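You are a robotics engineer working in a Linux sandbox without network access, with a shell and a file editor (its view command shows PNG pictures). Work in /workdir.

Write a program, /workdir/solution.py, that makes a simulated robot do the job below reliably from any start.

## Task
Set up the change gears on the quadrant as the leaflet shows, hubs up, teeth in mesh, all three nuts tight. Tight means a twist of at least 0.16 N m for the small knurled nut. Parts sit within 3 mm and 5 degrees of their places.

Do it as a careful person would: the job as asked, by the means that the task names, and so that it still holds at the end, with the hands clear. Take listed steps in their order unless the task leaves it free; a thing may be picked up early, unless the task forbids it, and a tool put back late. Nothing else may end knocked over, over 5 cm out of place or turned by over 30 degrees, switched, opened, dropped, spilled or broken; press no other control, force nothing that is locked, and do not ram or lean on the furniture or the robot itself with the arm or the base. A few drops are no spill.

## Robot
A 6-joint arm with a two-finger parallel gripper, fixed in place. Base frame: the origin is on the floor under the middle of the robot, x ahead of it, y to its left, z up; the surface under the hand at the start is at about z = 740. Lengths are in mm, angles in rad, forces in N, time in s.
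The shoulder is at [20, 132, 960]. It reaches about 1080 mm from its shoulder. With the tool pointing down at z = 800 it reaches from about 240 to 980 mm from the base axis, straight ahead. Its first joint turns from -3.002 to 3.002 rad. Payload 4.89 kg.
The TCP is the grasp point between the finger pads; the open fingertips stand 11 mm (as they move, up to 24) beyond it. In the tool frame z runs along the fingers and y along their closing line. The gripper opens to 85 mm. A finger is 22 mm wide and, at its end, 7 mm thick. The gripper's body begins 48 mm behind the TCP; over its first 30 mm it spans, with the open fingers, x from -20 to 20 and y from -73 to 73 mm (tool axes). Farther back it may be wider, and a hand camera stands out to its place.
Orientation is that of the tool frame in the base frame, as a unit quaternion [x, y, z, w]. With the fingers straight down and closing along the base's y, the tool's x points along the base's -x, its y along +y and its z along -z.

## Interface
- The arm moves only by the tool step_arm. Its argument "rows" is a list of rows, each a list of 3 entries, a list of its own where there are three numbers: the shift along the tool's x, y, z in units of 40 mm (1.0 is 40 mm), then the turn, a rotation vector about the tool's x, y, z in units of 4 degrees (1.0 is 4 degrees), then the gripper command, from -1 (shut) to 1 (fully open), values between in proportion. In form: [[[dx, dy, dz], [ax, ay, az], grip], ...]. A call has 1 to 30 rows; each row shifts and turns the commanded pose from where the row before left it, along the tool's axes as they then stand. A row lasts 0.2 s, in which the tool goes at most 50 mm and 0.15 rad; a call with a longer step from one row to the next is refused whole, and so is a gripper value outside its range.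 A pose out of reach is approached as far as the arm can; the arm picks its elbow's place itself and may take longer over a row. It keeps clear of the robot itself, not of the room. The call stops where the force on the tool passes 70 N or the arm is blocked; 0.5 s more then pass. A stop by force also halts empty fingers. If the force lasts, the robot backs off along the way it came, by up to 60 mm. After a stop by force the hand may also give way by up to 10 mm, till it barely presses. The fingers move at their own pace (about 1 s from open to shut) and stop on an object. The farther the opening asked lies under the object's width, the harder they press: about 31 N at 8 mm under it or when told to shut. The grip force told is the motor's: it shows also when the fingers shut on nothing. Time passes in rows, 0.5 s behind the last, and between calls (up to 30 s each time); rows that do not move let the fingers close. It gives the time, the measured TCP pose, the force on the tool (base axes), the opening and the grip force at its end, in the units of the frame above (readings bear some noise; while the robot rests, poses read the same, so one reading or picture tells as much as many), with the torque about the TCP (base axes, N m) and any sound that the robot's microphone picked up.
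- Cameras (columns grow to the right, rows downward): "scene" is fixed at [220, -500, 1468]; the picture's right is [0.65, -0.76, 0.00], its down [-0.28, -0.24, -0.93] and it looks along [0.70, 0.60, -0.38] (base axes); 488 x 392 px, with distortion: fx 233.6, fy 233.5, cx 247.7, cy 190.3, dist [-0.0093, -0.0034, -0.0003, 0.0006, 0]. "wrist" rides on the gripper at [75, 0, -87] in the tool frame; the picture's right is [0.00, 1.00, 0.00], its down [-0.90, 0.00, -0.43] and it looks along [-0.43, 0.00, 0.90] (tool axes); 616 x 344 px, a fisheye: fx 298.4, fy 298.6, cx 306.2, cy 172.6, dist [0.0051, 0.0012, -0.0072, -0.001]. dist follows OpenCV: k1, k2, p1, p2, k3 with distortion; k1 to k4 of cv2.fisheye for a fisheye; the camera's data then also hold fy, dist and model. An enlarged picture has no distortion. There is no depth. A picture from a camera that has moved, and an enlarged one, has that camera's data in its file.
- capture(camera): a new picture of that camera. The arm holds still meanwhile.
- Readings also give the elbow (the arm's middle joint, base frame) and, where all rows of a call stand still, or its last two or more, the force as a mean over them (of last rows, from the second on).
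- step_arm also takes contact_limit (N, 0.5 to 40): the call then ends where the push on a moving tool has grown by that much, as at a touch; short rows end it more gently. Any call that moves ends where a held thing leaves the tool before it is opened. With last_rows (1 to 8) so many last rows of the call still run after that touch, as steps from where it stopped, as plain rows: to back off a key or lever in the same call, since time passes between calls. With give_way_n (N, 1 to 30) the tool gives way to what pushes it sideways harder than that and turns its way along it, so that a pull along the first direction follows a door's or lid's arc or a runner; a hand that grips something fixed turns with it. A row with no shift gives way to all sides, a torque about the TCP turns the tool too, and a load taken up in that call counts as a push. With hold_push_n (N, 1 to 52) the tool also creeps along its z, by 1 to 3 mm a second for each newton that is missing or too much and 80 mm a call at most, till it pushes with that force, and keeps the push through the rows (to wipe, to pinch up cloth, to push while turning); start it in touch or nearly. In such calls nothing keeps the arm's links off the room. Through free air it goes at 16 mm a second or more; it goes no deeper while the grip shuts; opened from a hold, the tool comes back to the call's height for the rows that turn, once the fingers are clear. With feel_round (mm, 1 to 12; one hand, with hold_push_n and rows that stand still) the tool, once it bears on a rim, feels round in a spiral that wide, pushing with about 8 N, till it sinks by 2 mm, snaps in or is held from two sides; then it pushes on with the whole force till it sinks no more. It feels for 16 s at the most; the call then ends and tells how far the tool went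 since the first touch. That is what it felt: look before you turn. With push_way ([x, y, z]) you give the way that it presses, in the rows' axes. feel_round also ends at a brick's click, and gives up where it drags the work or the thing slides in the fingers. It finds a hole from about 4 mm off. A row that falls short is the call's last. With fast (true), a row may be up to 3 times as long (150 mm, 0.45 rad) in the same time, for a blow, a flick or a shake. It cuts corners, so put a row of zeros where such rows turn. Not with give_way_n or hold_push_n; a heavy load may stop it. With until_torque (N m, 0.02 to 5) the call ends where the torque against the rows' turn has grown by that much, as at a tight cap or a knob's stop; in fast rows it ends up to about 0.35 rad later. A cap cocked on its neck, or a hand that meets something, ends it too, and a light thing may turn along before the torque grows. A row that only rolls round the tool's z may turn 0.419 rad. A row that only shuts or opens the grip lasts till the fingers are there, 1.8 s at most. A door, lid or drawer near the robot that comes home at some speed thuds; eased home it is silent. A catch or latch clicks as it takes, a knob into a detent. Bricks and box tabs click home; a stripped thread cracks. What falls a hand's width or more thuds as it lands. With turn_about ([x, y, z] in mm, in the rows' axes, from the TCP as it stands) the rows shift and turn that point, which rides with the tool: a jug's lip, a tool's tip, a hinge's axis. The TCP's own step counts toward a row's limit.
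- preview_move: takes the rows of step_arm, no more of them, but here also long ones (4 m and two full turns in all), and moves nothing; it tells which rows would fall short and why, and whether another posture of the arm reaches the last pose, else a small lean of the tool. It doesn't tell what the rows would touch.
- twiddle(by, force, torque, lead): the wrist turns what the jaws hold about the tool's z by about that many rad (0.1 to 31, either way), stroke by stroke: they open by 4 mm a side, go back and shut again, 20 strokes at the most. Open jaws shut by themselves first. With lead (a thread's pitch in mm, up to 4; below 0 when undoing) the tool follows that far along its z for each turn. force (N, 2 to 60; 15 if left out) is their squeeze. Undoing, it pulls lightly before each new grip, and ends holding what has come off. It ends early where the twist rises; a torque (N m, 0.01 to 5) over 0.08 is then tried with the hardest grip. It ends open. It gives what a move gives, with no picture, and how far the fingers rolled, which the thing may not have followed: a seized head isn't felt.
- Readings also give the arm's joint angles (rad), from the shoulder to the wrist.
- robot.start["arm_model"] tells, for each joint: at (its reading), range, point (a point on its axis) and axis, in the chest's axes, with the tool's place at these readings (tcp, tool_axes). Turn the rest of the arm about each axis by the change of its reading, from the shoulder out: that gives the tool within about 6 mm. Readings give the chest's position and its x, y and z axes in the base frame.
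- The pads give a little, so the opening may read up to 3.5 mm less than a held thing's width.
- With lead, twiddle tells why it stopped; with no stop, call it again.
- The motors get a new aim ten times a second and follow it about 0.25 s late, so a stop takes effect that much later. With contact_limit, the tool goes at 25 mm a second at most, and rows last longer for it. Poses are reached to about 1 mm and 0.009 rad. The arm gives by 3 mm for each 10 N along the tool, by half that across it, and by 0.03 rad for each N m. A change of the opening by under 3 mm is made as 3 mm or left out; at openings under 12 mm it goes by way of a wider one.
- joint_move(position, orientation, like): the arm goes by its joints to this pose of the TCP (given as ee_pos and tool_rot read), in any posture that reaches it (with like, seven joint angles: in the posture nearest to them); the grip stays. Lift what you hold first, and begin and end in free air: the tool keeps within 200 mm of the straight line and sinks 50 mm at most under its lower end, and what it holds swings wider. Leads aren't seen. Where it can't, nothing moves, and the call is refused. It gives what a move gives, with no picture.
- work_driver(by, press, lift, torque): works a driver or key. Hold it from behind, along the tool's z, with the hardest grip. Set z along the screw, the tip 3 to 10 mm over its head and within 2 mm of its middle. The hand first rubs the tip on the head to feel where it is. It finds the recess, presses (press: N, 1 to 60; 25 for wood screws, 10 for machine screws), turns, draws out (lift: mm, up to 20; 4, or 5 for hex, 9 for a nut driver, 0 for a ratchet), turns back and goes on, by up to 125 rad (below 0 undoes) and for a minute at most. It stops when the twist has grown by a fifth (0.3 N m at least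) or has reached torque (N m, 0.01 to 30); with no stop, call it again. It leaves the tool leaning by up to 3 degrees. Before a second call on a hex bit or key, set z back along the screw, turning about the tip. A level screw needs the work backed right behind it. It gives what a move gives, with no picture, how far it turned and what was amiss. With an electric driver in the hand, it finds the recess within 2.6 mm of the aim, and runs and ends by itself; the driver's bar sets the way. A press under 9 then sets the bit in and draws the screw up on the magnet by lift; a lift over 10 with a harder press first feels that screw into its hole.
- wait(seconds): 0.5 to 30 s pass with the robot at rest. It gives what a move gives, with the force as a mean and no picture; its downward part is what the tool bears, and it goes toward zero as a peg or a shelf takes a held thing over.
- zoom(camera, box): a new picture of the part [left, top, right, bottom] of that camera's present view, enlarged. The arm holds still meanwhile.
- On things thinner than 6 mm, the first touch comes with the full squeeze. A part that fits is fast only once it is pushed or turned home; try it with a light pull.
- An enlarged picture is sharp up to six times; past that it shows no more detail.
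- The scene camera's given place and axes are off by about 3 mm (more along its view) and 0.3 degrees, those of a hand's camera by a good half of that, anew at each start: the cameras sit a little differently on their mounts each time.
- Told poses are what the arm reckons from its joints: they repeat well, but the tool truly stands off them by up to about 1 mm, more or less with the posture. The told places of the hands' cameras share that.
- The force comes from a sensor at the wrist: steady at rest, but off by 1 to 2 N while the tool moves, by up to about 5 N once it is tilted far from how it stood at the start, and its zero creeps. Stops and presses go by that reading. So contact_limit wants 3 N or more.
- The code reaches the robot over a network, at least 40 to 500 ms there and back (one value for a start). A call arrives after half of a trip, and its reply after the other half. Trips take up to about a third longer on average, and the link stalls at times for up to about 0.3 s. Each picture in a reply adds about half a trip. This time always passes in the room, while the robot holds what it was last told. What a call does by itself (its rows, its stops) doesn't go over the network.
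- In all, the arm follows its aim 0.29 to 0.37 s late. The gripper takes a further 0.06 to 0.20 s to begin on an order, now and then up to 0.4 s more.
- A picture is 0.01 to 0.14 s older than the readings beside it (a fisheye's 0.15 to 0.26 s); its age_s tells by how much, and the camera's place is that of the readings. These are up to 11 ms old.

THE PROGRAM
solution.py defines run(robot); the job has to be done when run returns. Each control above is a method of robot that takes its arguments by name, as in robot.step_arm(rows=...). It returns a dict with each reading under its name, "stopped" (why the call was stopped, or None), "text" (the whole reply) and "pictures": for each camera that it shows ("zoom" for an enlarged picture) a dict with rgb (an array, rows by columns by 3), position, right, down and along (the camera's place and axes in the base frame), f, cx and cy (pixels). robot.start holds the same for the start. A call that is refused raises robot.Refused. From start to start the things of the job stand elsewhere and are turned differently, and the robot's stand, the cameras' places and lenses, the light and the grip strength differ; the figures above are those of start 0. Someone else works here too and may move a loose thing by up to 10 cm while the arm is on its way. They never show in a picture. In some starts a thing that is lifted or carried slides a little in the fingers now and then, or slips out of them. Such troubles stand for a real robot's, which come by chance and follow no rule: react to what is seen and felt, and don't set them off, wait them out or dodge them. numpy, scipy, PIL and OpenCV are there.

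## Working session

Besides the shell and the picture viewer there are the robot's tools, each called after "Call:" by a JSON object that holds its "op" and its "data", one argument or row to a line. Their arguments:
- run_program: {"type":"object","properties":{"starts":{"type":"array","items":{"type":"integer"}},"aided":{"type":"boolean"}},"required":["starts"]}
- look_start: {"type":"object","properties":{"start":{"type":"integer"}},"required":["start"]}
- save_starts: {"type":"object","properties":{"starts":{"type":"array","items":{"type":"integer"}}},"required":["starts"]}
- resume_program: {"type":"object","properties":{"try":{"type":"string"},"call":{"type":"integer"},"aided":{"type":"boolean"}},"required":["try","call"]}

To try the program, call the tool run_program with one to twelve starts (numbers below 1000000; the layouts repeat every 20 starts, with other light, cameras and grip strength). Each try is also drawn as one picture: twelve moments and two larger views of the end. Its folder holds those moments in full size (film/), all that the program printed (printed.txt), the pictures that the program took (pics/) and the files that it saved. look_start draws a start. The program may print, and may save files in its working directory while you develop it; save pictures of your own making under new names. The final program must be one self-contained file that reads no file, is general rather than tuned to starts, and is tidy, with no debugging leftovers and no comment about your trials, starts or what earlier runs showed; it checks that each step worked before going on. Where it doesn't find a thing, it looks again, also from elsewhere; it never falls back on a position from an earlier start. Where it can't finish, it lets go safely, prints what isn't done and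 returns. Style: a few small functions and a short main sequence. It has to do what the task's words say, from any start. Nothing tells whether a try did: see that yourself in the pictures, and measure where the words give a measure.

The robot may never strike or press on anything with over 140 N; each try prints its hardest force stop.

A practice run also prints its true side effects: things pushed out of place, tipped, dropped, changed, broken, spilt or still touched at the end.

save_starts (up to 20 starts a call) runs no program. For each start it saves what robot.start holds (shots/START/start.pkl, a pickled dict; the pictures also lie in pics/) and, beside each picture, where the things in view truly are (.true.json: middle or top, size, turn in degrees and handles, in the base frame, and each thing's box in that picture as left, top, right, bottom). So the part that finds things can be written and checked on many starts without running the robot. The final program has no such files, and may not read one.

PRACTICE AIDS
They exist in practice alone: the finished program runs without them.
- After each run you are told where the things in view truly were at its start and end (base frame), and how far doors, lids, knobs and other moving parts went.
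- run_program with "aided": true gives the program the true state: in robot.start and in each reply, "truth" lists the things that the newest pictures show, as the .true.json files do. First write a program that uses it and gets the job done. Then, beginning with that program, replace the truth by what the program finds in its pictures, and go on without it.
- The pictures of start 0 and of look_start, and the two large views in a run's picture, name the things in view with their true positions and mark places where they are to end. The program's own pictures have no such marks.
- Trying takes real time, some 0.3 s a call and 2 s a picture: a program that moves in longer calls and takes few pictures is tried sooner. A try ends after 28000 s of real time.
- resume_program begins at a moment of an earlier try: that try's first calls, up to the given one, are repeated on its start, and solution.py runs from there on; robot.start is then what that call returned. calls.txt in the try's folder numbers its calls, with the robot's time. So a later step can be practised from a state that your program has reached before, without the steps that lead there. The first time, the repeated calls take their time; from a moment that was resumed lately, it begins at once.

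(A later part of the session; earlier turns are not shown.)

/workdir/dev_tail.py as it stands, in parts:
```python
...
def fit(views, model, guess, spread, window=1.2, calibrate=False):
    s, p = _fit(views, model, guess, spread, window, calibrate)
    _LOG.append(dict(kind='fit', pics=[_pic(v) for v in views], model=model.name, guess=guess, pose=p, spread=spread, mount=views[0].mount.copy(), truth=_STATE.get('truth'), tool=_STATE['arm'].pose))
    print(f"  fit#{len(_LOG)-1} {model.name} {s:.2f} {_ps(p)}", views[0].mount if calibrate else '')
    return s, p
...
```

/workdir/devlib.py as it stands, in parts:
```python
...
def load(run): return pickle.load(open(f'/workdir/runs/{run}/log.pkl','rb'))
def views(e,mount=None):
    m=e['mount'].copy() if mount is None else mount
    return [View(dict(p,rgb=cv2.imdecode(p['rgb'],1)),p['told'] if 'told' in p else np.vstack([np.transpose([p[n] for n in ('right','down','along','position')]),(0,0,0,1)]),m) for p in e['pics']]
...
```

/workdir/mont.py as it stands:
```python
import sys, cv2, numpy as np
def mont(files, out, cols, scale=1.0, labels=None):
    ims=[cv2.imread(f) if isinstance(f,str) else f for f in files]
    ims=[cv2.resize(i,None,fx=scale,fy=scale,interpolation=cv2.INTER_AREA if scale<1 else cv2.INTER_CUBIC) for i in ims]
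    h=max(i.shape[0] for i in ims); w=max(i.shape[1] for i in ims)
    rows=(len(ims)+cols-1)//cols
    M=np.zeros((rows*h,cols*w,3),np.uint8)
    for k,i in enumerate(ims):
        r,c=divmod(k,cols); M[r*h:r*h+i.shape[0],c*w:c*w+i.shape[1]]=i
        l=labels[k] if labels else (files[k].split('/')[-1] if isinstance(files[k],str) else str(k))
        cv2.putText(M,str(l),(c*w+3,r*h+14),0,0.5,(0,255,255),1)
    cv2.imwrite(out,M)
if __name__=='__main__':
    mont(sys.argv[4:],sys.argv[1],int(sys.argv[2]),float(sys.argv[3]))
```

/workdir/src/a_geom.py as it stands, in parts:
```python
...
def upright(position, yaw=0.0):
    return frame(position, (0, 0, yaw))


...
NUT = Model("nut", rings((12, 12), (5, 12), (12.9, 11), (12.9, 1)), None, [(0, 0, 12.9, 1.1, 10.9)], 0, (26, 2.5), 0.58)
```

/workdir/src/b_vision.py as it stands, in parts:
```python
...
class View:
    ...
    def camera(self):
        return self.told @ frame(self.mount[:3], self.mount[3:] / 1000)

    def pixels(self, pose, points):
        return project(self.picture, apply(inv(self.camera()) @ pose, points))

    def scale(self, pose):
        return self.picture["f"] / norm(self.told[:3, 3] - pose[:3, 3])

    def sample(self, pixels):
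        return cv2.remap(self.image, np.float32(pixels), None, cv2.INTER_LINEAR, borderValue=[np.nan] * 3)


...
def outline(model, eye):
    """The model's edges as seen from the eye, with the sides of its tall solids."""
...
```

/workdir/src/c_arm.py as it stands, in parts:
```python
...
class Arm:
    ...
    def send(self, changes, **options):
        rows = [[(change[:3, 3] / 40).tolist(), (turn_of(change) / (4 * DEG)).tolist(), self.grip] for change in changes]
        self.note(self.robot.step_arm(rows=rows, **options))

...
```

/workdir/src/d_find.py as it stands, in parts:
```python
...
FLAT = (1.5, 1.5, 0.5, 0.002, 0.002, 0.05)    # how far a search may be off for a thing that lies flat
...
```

```bash
cd /workdir; grep -v -E "^  search|joint_move" runs/013_start42/printed.txt | sed -e 's/mean force: \[[^]]*\]//' -e "s/step_arm //" | cut -c1-330 | head -60
```

```text
['stopped', 'text', 't', 'ee_pos', 'tool_rot', 'wrist_force', 'mean force', 'ft_torque', 'gripper_width', 'grasp_force', 'joint angles', 'elbow', "joints allow a turn about the tool's z of", 'chest position', 'chest axes', 'truth', 'pictures']
  fit#0 steel gear 0.76 [ 696.31 -390.63  769.55] yaw 10.1 tilt 0.0 
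  fit#1 sleeve 0.67 [ 671.22 -445.26  765.55] yaw 0.0 tilt 0.1 
  fit#2 sleeve 0.63 [ 671.26 -445.24  765.43] yaw 0.0 tilt 0.1 
  fit#3 sleeve 0.72 [ 671.23 -445.24  765.  ] yaw 0.0 tilt 0.1 
   key -51.0 2 1.79 1.05 [-53.0]
  fit#4 black gear 0.87 [ 517.61 -644.34  741.07] yaw -31.3 tilt 0.0 
  fit#5 black gear 0.94 [ 517.8  -644.21  740.76] yaw -31.3 tilt 0.0 
  fit#6 black gear 0.92 [ 517.6  -644.42  740.38] yaw -31.3 tilt 0.0 
   key -41.3 2 1.98 0.22 [-41.0]
  fit#7 black gear 0.73 [ 517.14 -644.13  740.48] yaw -41.3 tilt 0.1 
 [18] t243.1 {'contact_limit': 6} p[518.3, -644.5, 776.4] F[0.5, 0.0, 0.2] M[0.0, 0.04, -0.01] w45.0 g0.0 
 [19] t244.9 {} p[518.3, -644.4, 776.3] F[-0.4, -0.4, 0.0] M[0.07, -0.04, 0.01] w30.1 g27.5 
 [20] t247.9 {} p[568.2, -579.6, 810.0] F[0.4, -0.5, -3.8] M[0.08, 0.02, 0.0] w30.1 g28.0 
 [21] t252.1 {} p[673.1, -445.4, 874.1] F[0.5, -0.7, -3.4] M[0.12, 0.06, 0.0] w30.1 g28.1 
  fit#8 black gear 0.76 [ 673.1  -445.09  838.16] yaw -50.9 tilt 0.5 
   in hand [ 0.21 -0.02 35.94] moved [-0.11  1.07  0.12] [0.01 0.36 0.04]
  -- 1.2 0 feel
 [23] t255.3 {} p[672.6, -445.0, 853.9] F[0.4, -0.3, -3.3] M[0.06, 0.02, 0.01] w30.1 g27.4 
 [24] t257.7 {'contact_limit': 8} p[672.1, -444.9, 846.8] F[-0.9, -0.3, -3.7] M[0.03, 0.02, -0.02] w30.1 g27.7 stopped in row 8: TOUCH
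      at [ 0.37  0.79 43.26] -0.1
 [25] t262.6 {'hold_push_n': 8, 'feel_round': 4} p[671.8, -445.1, 804.3] F[0.5, -0.7, -2.1] M[0.01, 0.03, 0.02] w30.1 g28.0  | the tool went since the first touch: [-0.5, -0.2, -42.7] | stopped in row 3: it sank and bears again, or is held from two sides; the commanded pose is now the measured one
      at [0.55 0.44 0.76] 0.1
 [26] t266.5 {'contact_limit': 20} p[672.2, -445.6, 874.8] F[0.5, -0.3, -3.7] M[0.03, 0.05, 0.0] w30.1 g28.3 
  -- 2.5 0 feel
 [28] t270.1 {} p[672.8, -443.1, 854.8] F[0.3, -0.5, -3.5] M[0.07, 0.02, -0.01] w30.1 g27.4 
 [29] t272.5 {'contact_limit': 8} p[672.7, -443.2, 848.2] F[0.5, 0.1, -1.8] M[-0.02, 0.0, 0.02] w30.1 g28.1 stopped in row 8: TOUCH
      at [-0.43  2.4  44.66] 0.1
 [30] t280.2 {'hold_push_n': 8, 'feel_round': 4} p[670.8, -444.8, 804.2] F[0.6, -0.4, -1.7] M[0.08, 0.05, -0.01] w30.1 g27.5  | the tool went since the first touch: [-1.8, -1.6, -44.3] | stopped in row 3: it sank and bears again, or is held from two sides; the commanded pose is now the measured one
      at [-0.31 -0.08  0.66] -0.4
 [31] t284.1 {'contact_limit': 20} p[671.4, -444.9, 874.6] F[0.4, -0.8, -3.6] M[0.13, 0.02, -0.01] w30.1 g27.6 
  -- 1.2 0 push
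 [33] t287.8 {} p[671.9, -444.5, 854.7] F[0.6, -0.1, -3.1] M[0.02, 0.05, 0.01] w30.1 g27.8 
 [34] t291.6 {'contact_limit': 8} p[671.8, -445.2, 828.3] F[0.0, -0.2, -3.4] M[0.07, 0.06, 0.01] w30.1 g27.5 
      at [ 0.63  0.38 24.76] 0.1
 [35] t294.6 {'hold_push_n': 14, 'give_way_n': 3} p[671.9, -445.0, 803.8] F[0.0, 0.1, 11.1] M[0.09, 0.12, 0.02] w30.1 g27.2 
      at [0.68 0.59 0.26] 0.1
 [36] t298.5 {'contact_limit': 20} p[671.4, -445.0, 867.9] F[0.4, -0.1, -3.8] M[0.05, 0.04, 0.0] w30.1 g27.5 
  -- 2.0 0 circle
 [38] t302.1 {} p[672.5, -443.9, 854.4] F[0.6, -0.3, -3.6] M[0.05, 0.08, -0.01] w30.1 g27.9 
 [39] t305.9 {'contact_limit': 8} p[672.0, -445.0, 828.4] F[-3.1, -1.9, -2.0] M[0.03, 0.1, 0.0] w30.1 g28.3 
      at [ 0.53  0.73 24.86] 0.1
 [40] t312.9 {'hold_push_n': 7} p[671.6, -444.6, 803.7] F[-2.6, 0.7, 5.0] M[-0.03, 0.08, 0.0] w30.1 g27.7 
      at [0.04 0.6  0.16] 0.1
 [41] t316.8 {'contact_limit': 20} p[672.3, -444.9, 871.8] F[0.4, -0.2, -3.9] M[0.04, 0.04, -0.01] w30.1 g27.5 
  -- 0 8 push
 [43] t320.4 {} p[671.1, -444.9, 854.3] F[0.1, 0.2, -3.5] M[-0.03, 0.0, 0.0] w30.1 g28.3 
 [44] t324.2 {'contact_limit': 8} p[671.5, -445.5, 827.8] F[0.5, 0.2, -2.9] M[0.03, 0.09, 0.0] w30.1 g27.1 
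      at [ 0.67  0.02 24.26] 7.8
 [45] t327.2 {'hold_push_n': 14, 'give_way_n': 3} p[671.2, -445.4, 803.7] F[0.4, 0.6, 11.0] M[0.05, 0.15, -0.01] w30.1 g28.4 
      at [ 0.48 -0.14  0.16] 7.9
 [46] t331.1 {'contact_limit': 20} p[670.6, -445.3, 867.8] F[0.5, 0.0, -3.5] M[0.01, 0.04, -0.01] w30.1 g28.1 
  -- 0 14 circle
 [48] t334.8 {} p[671.8, -445.2, 853.9] F[0.6, 0.1, -2.8] M[0.01, 0.05, 0.0] w30.1 g28.2 
 [49] t338.6 {'contact_limit': 8} p[671.8, -445.3, 828.0] F[0.0, 0.5, -3.2] M[-0.02, 0.03, 0.01] w30.1 g27.8 
      at [ 0.64  0.36 24.46] 13.9
 [50] t345.6 {'hold_push_n': 7} p[671.1, -445.1, 802.6] F[-1.6, 2.3, 5.0] M[0.02, -0.01, 0.03] w30.1 g27.7 
      at [ 0.07  0.17 -0.94] 14.0
 [51] t349.5 {'contact_limit': 20} p[671.2, -445.1, 871.9] F[0.6, -0.3, -3.6] M[0.07, 0.07, 0.0] w30.1 g27.8 
  fit#9 black gear 0.77 [ 671.39 -445.13  839.85] yaw -39.2 tilt 0.2 
```

```bash
cd /workdir && grep -v -E "^  search|joint_move" runs/013_start42/printed.txt | sed -e 's/mean force: \[[^]]*\]//' -e "s/step_arm //" -e "s/{'by.*25}//" | cut -c1-260 | awk '/===== black/{f=1} f' | grep -E -v "\{\} p" | head -120 | grep -E "=====|twiddle|height|TOUCH|in hand|key|gear:|nut:|fit"
```

```text
===== black gear call 68
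  fit#17 black gear 0.73 [ 636.49 -304.1   740.69] yaw -39.4 tilt 0.0 
  fit#18 black gear 0.82 [ 636.49 -303.75  740.3 ] yaw -39.4 tilt 0.1 
  fit#19 black gear 0.93 [ 636.53 -304.25  740.43] yaw -39.4 tilt 0.0 
   key -39.4 2 1.92 0.29 [-39.0]
  fit#20 black gear 0.81 [ 635.96 -303.83  740.07] yaw -39.3 tilt 0.1 
  fit#21 black gear 0.78 [ 669.38 -444.7   839.18] yaw -36.5 tilt 0.3 
   in hand [ 0.05 -0.07 36.22] moved [ 0.15 -1.   -0.41] [-0.08  0.2   0.19]
 [87] t433.3 {'contact_limit': 8} p[671.2, -445.2, 804.4] F[0.5, -0.3, -1.6] M[0.0, 0.02, -0.01] w30.1 g28.1 stopped in row 9: TOUCH
  fit#22 black gear 0.68 [ 671.2  -445.69  767.92] yaw 1.5 tilt 0.0 
  fit#23 black gear 0.75 [ 671.22 -445.85  768.13] yaw 1.5 tilt 0.0 
  fit#24 black gear 0.78 [ 671.13 -445.59  767.85] yaw 1.5 tilt 0.0 
   key -38.5 2 1.66 0.84 [-38.0]
===== bronze gear call 94
  fit#25 bronze gear 0.81 [ 892.89 -346.19  740.24] yaw -41.2 tilt 0.1 
  fit#26 bronze gear 0.81 [ 892.93 -346.33  740.48] yaw -41.1 tilt 0.1 
  fit#27 bronze gear 0.88 [ 892.83 -346.18  740.05] yaw -41.3 tilt 0.1 
   key -95.2 2 1.99 0.26 [-95.0]
  fit#28 bronze gear 0.85 [ 892.72 -346.52  740.49] yaw -95.1 tilt 0.0 
  fit#29 bronze gear 0.80 [ 671.48 -443.99  837.77] yaw -38.3 tilt 1.0 
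   in hand [-0.71  0.14 34.73] moved [-0.08  0.58  0.43] [-0.37  0.84 -0.27]
 [113] t489.1 {'contact_limit': 8} p[670.2, -445.1, 825.0] F[0.8, -0.3, 0.6] M[0.02, 0.03, 0.01] w30.1 g28.0 stopped in row 9: TOUCH
  fit#30 bronze gear 0.77 [ 671.04 -445.19  791.16] yaw 15.0 tilt 0.1 
  fit#31 bronze gear 0.89 [ 671.13 -445.19  791.42] yaw 15.0 tilt 0.0 
  fit#32 bronze gear 0.78 [ 670.78 -445.26  790.8 ] yaw 15.0 tilt 0.1 
   key -39.0 2 1.93 0.5 [-39.0]
===== brown gear call 122
  fit#33 brown gear 0.67 [ 907.78 -206.48  740.8 ] yaw -45.3 tilt 0.1 
  fit#34 brown gear 0.78 [ 907.8  -206.2   740.24] yaw -45.5 tilt 0.1 
  fit#35 brown gear 0.71 [ 616.55 -473.6   840.47] yaw -85.0 tilt 0.5 
   in hand [ 0.4   0.03 36.63] moved [-0.   -0.63 -0.12] [-0.13  0.33 -0.03]
  fit#36 brown gear 0.66 [ 617.11 -472.75  790.38] yaw 1.5 tilt 0.0 
===== first nut call 148
  fit#37 nut 0.68 [ 581.24 -385.23  741.56] yaw -45.1 tilt 0.0 
  fit#38 nut 0.82 [ 580.76 -384.76  742.06] yaw -45.1 tilt 0.0 
  fit#39 nut 0.84 [ 696.49 -390.06  815.8 ] yaw -45.1 tilt 0.5 
   in hand [-0.22 -0.02 25.5 ] moved [0.23 0.16 0.56] [ 0.18  0.32 -0.  ]
 [163] t597.4 {'contact_limit': 4} p[695.9, -389.8, 825.4] F[0.0, 0.3, -0.1] M[0.0, 0.07, 0.0] w25.7 g27.7 stopped in row 10: TOUCH
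   height [-56.67 -21.35  60.15]
 [164] t664.3 twiddle  p[696.5, -390.9, 822.9] F[0.5, 0.4, 0.1] M[-0.07, 0.07, -0.03] w38.8 g0.0  | fingers rolled: 18.151 | strokes: 7
   height [-56.16 -21.02  57.66]
 [166] t729.3 twiddle  p[696.9, -391.0, 821.2] F[0.5, 0.2, 0.0] M[-0.04, 0.05, -0.01] w38.8 g0.0  | fingers rolled: 15.708 | strokes: 6
   height [-56.63 -20.82  55.96]
 [168] t766.1 twiddle  p[696.9, -391.0, 820.7] F[0.6, 0.1, 0.4] M[0.0, 0.08, -0.01] w39.1 g0.0  | fingers rolled: 3.997 | strokes: 4 | stopped: the twist at the wrist rose to the torque asked for
   height [-56.96 -20.35  55.46]
 [170] t779.8 twiddle  p[697.1, -391.0, 820.8] F[0.4, 0.1, 0.0] M[-0.03, 0.05, 0.0] w38.8 g0.1  | fingers rolled: 0.0 | strokes: 2 | stopped: the twist at the wrist rose to the torque asked for
   height [-57.1  -20.12  55.56]
 [172] t795.5 twiddle  p[696.9, -391.0, 821.0] F[0.2, -0.1, 0.0] M[0.0, 0.01, -0.02] w39.1 g0.1  | fingers rolled: 0.436 | strokes: 2 | stopped: the twist at the wrist rose to the torque asked for
   height [-57.07 -20.39  55.76]
  fit#40 nut 0.78 [ 696.4  -390.65  791.64] yaw -0.1 tilt 0.0 
===== second nut call 180
  fit#41 nut 0.75 [ 544.32 -334.56  742.3 ] yaw -45.1 tilt 0.0 
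  fit#42 nut 0.81 [ 544.03 -333.99  742.4 ] yaw -45.1 tilt 0.0 
  fit#43 nut 0.79 [ 670.32 -445.18  837.78] yaw -45.1 tilt 0.3 
   in hand [-0.07 -0.03 26.32] moved [ 0.14 -0.73  0.82] [ 0.09  0.41 -0.  ]
 [196] t839.9 {'contact_limit': 4} p[671.1, -444.8, 852.9] F[0.1, 0.3, 0.5] M[-0.02, 0.07, 0.0] w26.0 g27.6 stopped in row 7: TOUCH
   height [-0.28 -0.2  86.98]
 [197] t894.5 twiddle  p[670.0, -444.5, 854.0] F[0.4, 0.2, 0.8] M[-0.03, 0.03, 0.0] w0.0 g18.7  | fingers rolled: 11.03 | strokes: 5 | stopped: the grip shut on nothing
   height [ 0.49 -1.34 88.07]
 [199] t897.6 twiddle  p[670.0, -444.5, 854.0] F[0.3, 0.5, 0.7] M[-0.05, 0.05, 0.0] w0.0 g22.6  | fingers rolled: 0.0 | strokes: 0 | stopped: the jaws are shut, and hold nothing
   height [ 0.49 -1.34 88.07]
 [201] t900.6 twiddle  p[670.0, -444.5, 854.0] F[0.3, 0.2, 0.5] M[-0.02, 0.03, -0.01] w0.0 g22.1  | fingers rolled: 0.0 | strokes: 0 | stopped: the jaws are shut, and hold nothing
   height [ 0.49 -1.34 88.07]
 [203] t903.6 twiddle  p[670.0, -444.5, 854.0] F[0.3, 0.4, 0.6] M[-0.05, 0.03, 0.0] w0.0 g22.7  | fingers rolled: 0.0 | strokes: 0 | stopped: the jaws are shut, and hold nothing
   height [ 0.49 -1.34 88.07]
 [205] t906.6 twiddle  p[670.0, -444.5, 854.0] F[0.4, 0.1, 0.4] M[-0.02, 0.05, 0.0] w0.0 g22.6  | fingers rolled: 0.0 | strokes: 0 | stopped: the jaws are shut, and hold nothing
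   height [ 0.49 -1.34 88.07]
  fit#44 nut 0.77 [ 452.37 -544.9   741.57] yaw -45.1 tilt 0.0 
  fit#45 nut 0.84 [ 451.57 -544.32  742.06] yaw -45.2 tilt 0.0 
  fit#46 nut 0.81 [ 671.68 -444.66  836.99] yaw -19.9 tilt 0.5 
   in hand [ 0.08 -0.04 24.51] moved [ 0.19  0.42 -0.02] [-0.06  0.49  0.  ]
 [234] t968.7 {'contact_limit': 4} p[671.0, -444.8, 856.8] F[0.3, -0.1, 0.7] M[-0.03, 0.01, 0.0] w26.0 g27.7 stopped in row 4: TOUCH
   height [-0.29 -0.32 92.68]
 [235] t1035.2 twiddle  p[668.3, -446.4, 856.9] F[0.4, 0.3, 0.5] M[-0.06, 0.03, -0.03] w38.8 g0.0  | fingers rolled: 18.5 | strokes: 7
   height [ 2.87 -1.14 92.78]
 [237] t1100.8 twiddle  p[667.3, -446.2, 857.7] F[0.4, 0.1, 0.2] M[0.0, 0.05, -0.04] w38.8 g0.0  | fingers rolled: 15.708 | strokes: 6
   height [ 3.68 -2.17 93.58]
 [239] t1165.3 twiddle  p[665.9, -445.1, 860.7] F[1.0, 0.4, 0.6] M[-0.04, 0.14, -0.02] w38.8 g0.0  | fingers rolled: 15.708 | strokes: 6
   height [ 4.06 -4.02 96.58]
 [241] t1205.7 twiddle  p[666.0, -444.0, 862.7] F[0.3, 0.1, 0.5] M[-0.02, 0.03, -0.03] w0.0 g22.5  | fingers rolled: 3.473 | strokes: 3 | stopped: the grip shut on nothing
   height [ 3.29 -4.54 98.57]
 [243] t1208.8 twiddle  p[666.0, -444.0, 862.7] F[0.5, 0.3, 0.5] M[-0.05, 0.04, -0.03] w0.0 g22.6  | fingers rolled: 0.0 | strokes: 0 | stopped: the jaws are shut, and hold nothing
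   height [ 3.29 -4.54 98.57]
```

View /workdir/runs/013_start42/film.png

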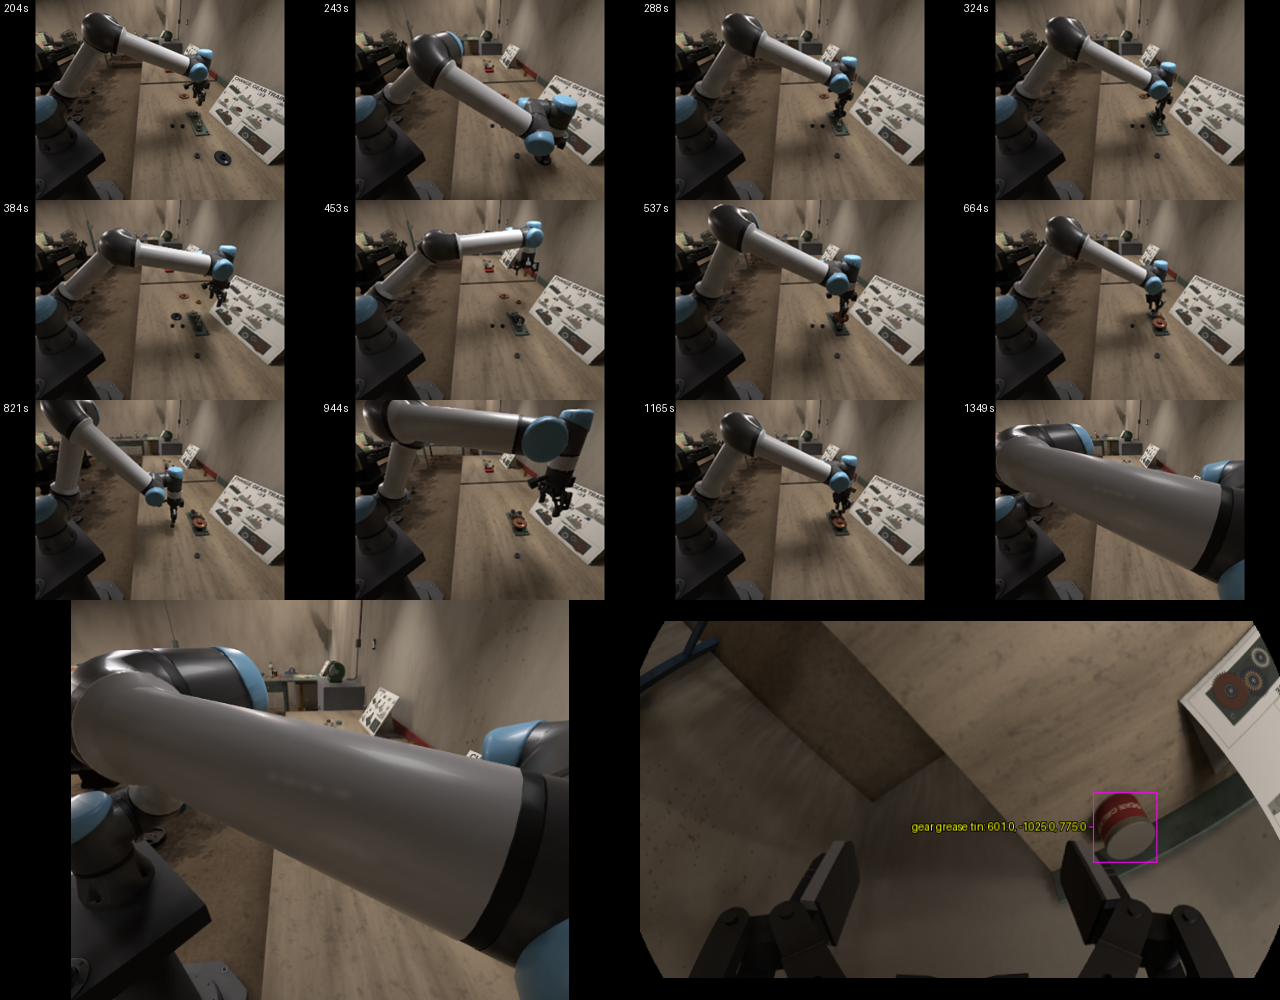

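```bash
cd /workdir && ls runs/013_start42/pics | grep png | tail -62 | tr '\n' ' '; grep -E "^ \[(16[0-3]|19[3-6]|23[1-4])\]" runs/013_start42/printed.txt | cut -c1-200;  grep -B3 -A12 "first nut" runs/013_start42/printed.txt | grep -E "search|\[15" | cut -c1-200
```

```text
246_zoom.png 249_zoom.png 251_zoom.png 253_zoom.png 256_zoom.png 262_zoom.png 274_zoom.png 277_zoom.png 279_zoom.png 281_zoom.png 284_zoom.png 288_zoom.png 296_zoom.png 299_zoom.png 301_zoom.png 304_zoom.png 306_zoom.png 311_zoom.png 313_zoom.png 315_zoom.png 317_zoom.png 321_zoom.png 326_zoom.png 333_zoom.png 335_zoom.png 337_zoom.png 339_zoom.png 341_zoom.png 346_zoom.png 348_zoom.png 350_zoom.png 353_zoom.png 355_zoom.png 358_zoom.png 361_zoom.png 366_zoom.png 373_zoom.png 376_zoom.png 379_zoom.png 381_zoom.png 383_zoom.png 388_zoom.png 390_zoom.png 393_zoom.png 396_zoom.png 398_zoom.png 400_zoom.png 402_zoom.png 404_zoom.png 406_zoom.png 408_zoom.png 410_zoom.png 412_zoom.png 414_zoom.png 416_zoom.png 419_zoom.png 421_zoom.png 423_zoom.png 425_zoom.png 427_zoom.png 430_zoom.png 432_zoom.png  [160] t591.9 step_arm {'contact_limit': 8} p[696.5, -390.0, 837.8] F[0.5, 0.5, 0.3] M[-0.07, 0.05, -0.02] w25.7 g27.7 
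 [161] t593.3 step_arm {'contact_limit': 8} p[696.4, -390.0, 834.6] F[0.1, -0.1, 0.1] M[0.02, -0.01, 0.0] w25.7 g27.7 
 [162] t594.5 step_arm {'contact_limit': 8} p[696.4, -390.0, 832.8] F[0.8, 0.1, 0.2] M[-0.01, 0.1, 0.02] w25.7 g28.6 
 [163] t597.4 step_arm {'contact_limit': 4} p[695.9, -389.8, 825.4] F[0.0, 0.3, -0.1] M[0.0, 0.07, 0.0] w25.7 g27.7 stopped in row 10: TOUCH
 [193] t835.0 step_arm {'contact_limit': 8} p[670.2, -445.1, 861.3] F[0.6, 0.1, 0.2] M[-0.03, 0.06, 0.0] w26.0 g28.1 
 [194] t836.5 step_arm {'contact_limit': 8} p[670.5, -445.4, 858.0] F[0.5, 0.3, 0.1] M[-0.07, 0.06, -0.01] w26.0 g27.1 
 [195] t837.7 step_arm {'contact_limit': 8} p[671.4, -445.1, 855.9] F[0.4, 0.1, 0.3] M[-0.05, 0.04, -0.02] w26.0 g27.3 
 [196] t839.9 step_arm {'contact_limit': 4} p[671.1, -444.8, 852.9] F[0.1, 0.3, 0.5] M[-0.02, 0.07, 0.0] w26.0 g27.6 stopped in row 7: TOUCH
 [231] t964.5 step_arm {'contact_limit': 8} p[671.6, -444.6, 858.4] F[0.2, 0.2, -0.3] M[-0.02, 0.02, -0.01] w26.0 g27.7 
 [232] t965.9 step_arm {'contact_limit': 8} p[671.0, -444.8, 856.8] F[-0.5, 1.0, 4.1] M[-0.01, 0.06, -0.01] w26.0 g28.0 
 [233] t967.1 step_arm {'contact_limit': 8} p[671.0, -444.8, 856.7] F[-0.8, 1.4, 6.2] M[-0.02, 0.07, -0.01] w26.0 g27.3 
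 [234] t968.7 step_arm {'contact_limit': 4} p[671.0, -444.8, 856.8] F[0.3, -0.1, 0.7] M[-0.03, 0.01, 0.0] w26.0 g27.7 stopped in row 4: TOUCH
  search brown gear [0.48] [ 617. -473.  790.]
  search nut [0.89] [ 582. -385.  740.]
  search nut [0.93] [ 581. -386.  740.]
  search nut [0.73] [ 581. -385.  742.]
 [156] t584.1 step_arm {'contact_limit': 6} p[580.6, -384.3, 767.1] F[0.4, 0.0, 0.6] M[-0.01, 0.05, 0.01] w40.3 g0.1 
 [157] t585.9 step_arm {} p[580.6, -384.3, 767.0] F[0.3, -0.1, 0.6] M[0.01, 0.04, 0.01] w25.7 g27.2 mean force: [0.27, -0.13, 0.42]
 [158] t590.0 step_arm {} p[696.4, -389.9, 841.3] F[0.4, 0.2, -0.4] M[-0.02, 0.02, 0.02] w25.7 g27.3 mean force: [0.47, 0.04, -0.47]
  search nut [0.72] [ 696. -390.  816.]
```

```bash
cd /workdir && P=runs/013_start42/pics; python3 mont.py v/a.png 4 0.62 $P/{301,304,306,311,315,317,326,333,335,346,348,366,373,379,388,390}_zoom.png
```

```text
(no output)
```

View /workdir/v/a.png

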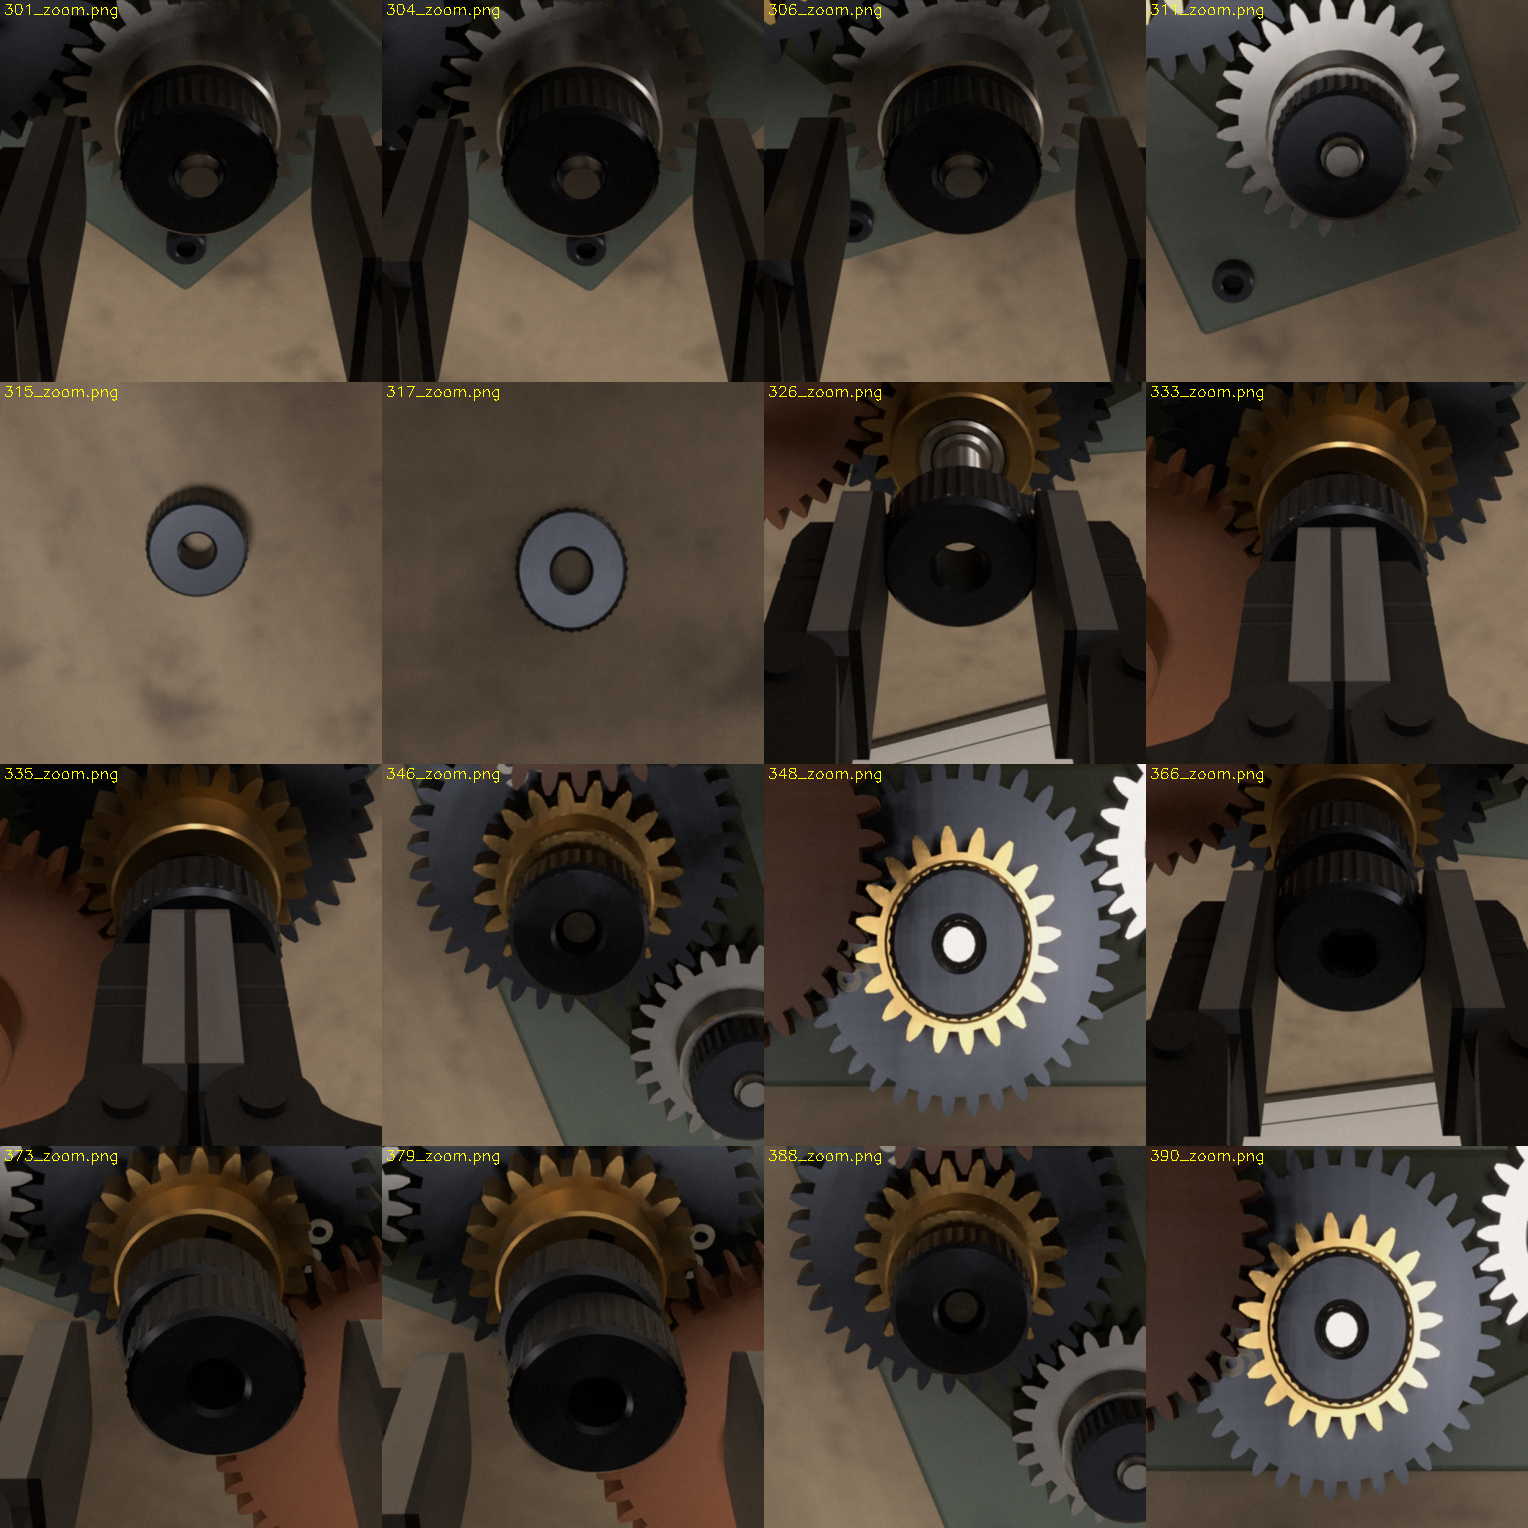

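```bash
cd /workdir && cat > t2.py <<'E'
from devlib import *
L=load('013_start42')
ims=[]
for i in (37,38,39,40):
    e=L[i]
    for v in views(e):
        c=v.pixels(e['pose'],np.array([[0,0,8.]]))[0]; r=int(17*v.scale(e['pose']))
        im=np.clip(255*(v.picture['rgb'][...,::-1]/255.)**0.5,0,255).astype(np.uint8).copy()
        k=400/(2*r); M=np.float32([[k,0,200-k*c[0]],[0,k,200-k*c[1]]]); im=cv2.warpAffine(im,M,(400,400),flags=cv2.INTER_CUBIC)
        ed=outline(NUT,inv(e['pose'])[:3]@v.camera()[:,3])
        for a in v.pixels(e['pose'],ed[:,:3])[::2]: cv2.circle(im,tuple(np.round((k*(a-c)+200)*16).astype(int).tolist()),14,(0,255,0),-1,cv2.LINE_AA,4)
        ims.append(im)
mont(ims,'v/a.png',3)
# radial profile in the straight-down views, plane at the top face
for i in (37,41,44):
    e=L[i]; v=views(e)[1]; p=fit([v],NUT,e['pose'],FLAT)[1]
    # slide along the ray to the table height
    eye=v.camera()[:3,3]; top=p[:3,3]+(0,0,12); top=eye+(top-eye)*(752.3-eye[2])/(top[2]-eye[2])
    a=np.linspace(0,2*np.pi,180); r=np.arange(2.5,15,.05)
    P=np.dstack([np.outer(r,np.cos(a)),np.outer(r,np.sin(a)),np.zeros((len(r),len(a)))])
    prof=np.nanmean(v.sample(v.pixels(upright(top),P)),(1,2)); g=np.gradient(prof)
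    print([(round(r[k],2),round(float(g[k])*20,2)) for k in range(1,len(r)-1) if abs(g[k])>0.015 and abs(g[k])>=abs(g[k-1]) and abs(g[k])>abs(g[k+1])])
E
python3 t2.py | sed 's/np.float64//g'
```

```text
[((4.4), -1.26), ((5.05), 3.35), ((12.2), -3.06), ((13.05), 1.54)]
[((4.4), -1.13), ((5.05), 3.06), ((12.2), -2.67), ((13.05), 1.46)]
[((3.1), -0.54), ((4.45), -0.74), ((5.05), 3.09), ((12.2), -2.87), ((13.05), 1.07)]
```

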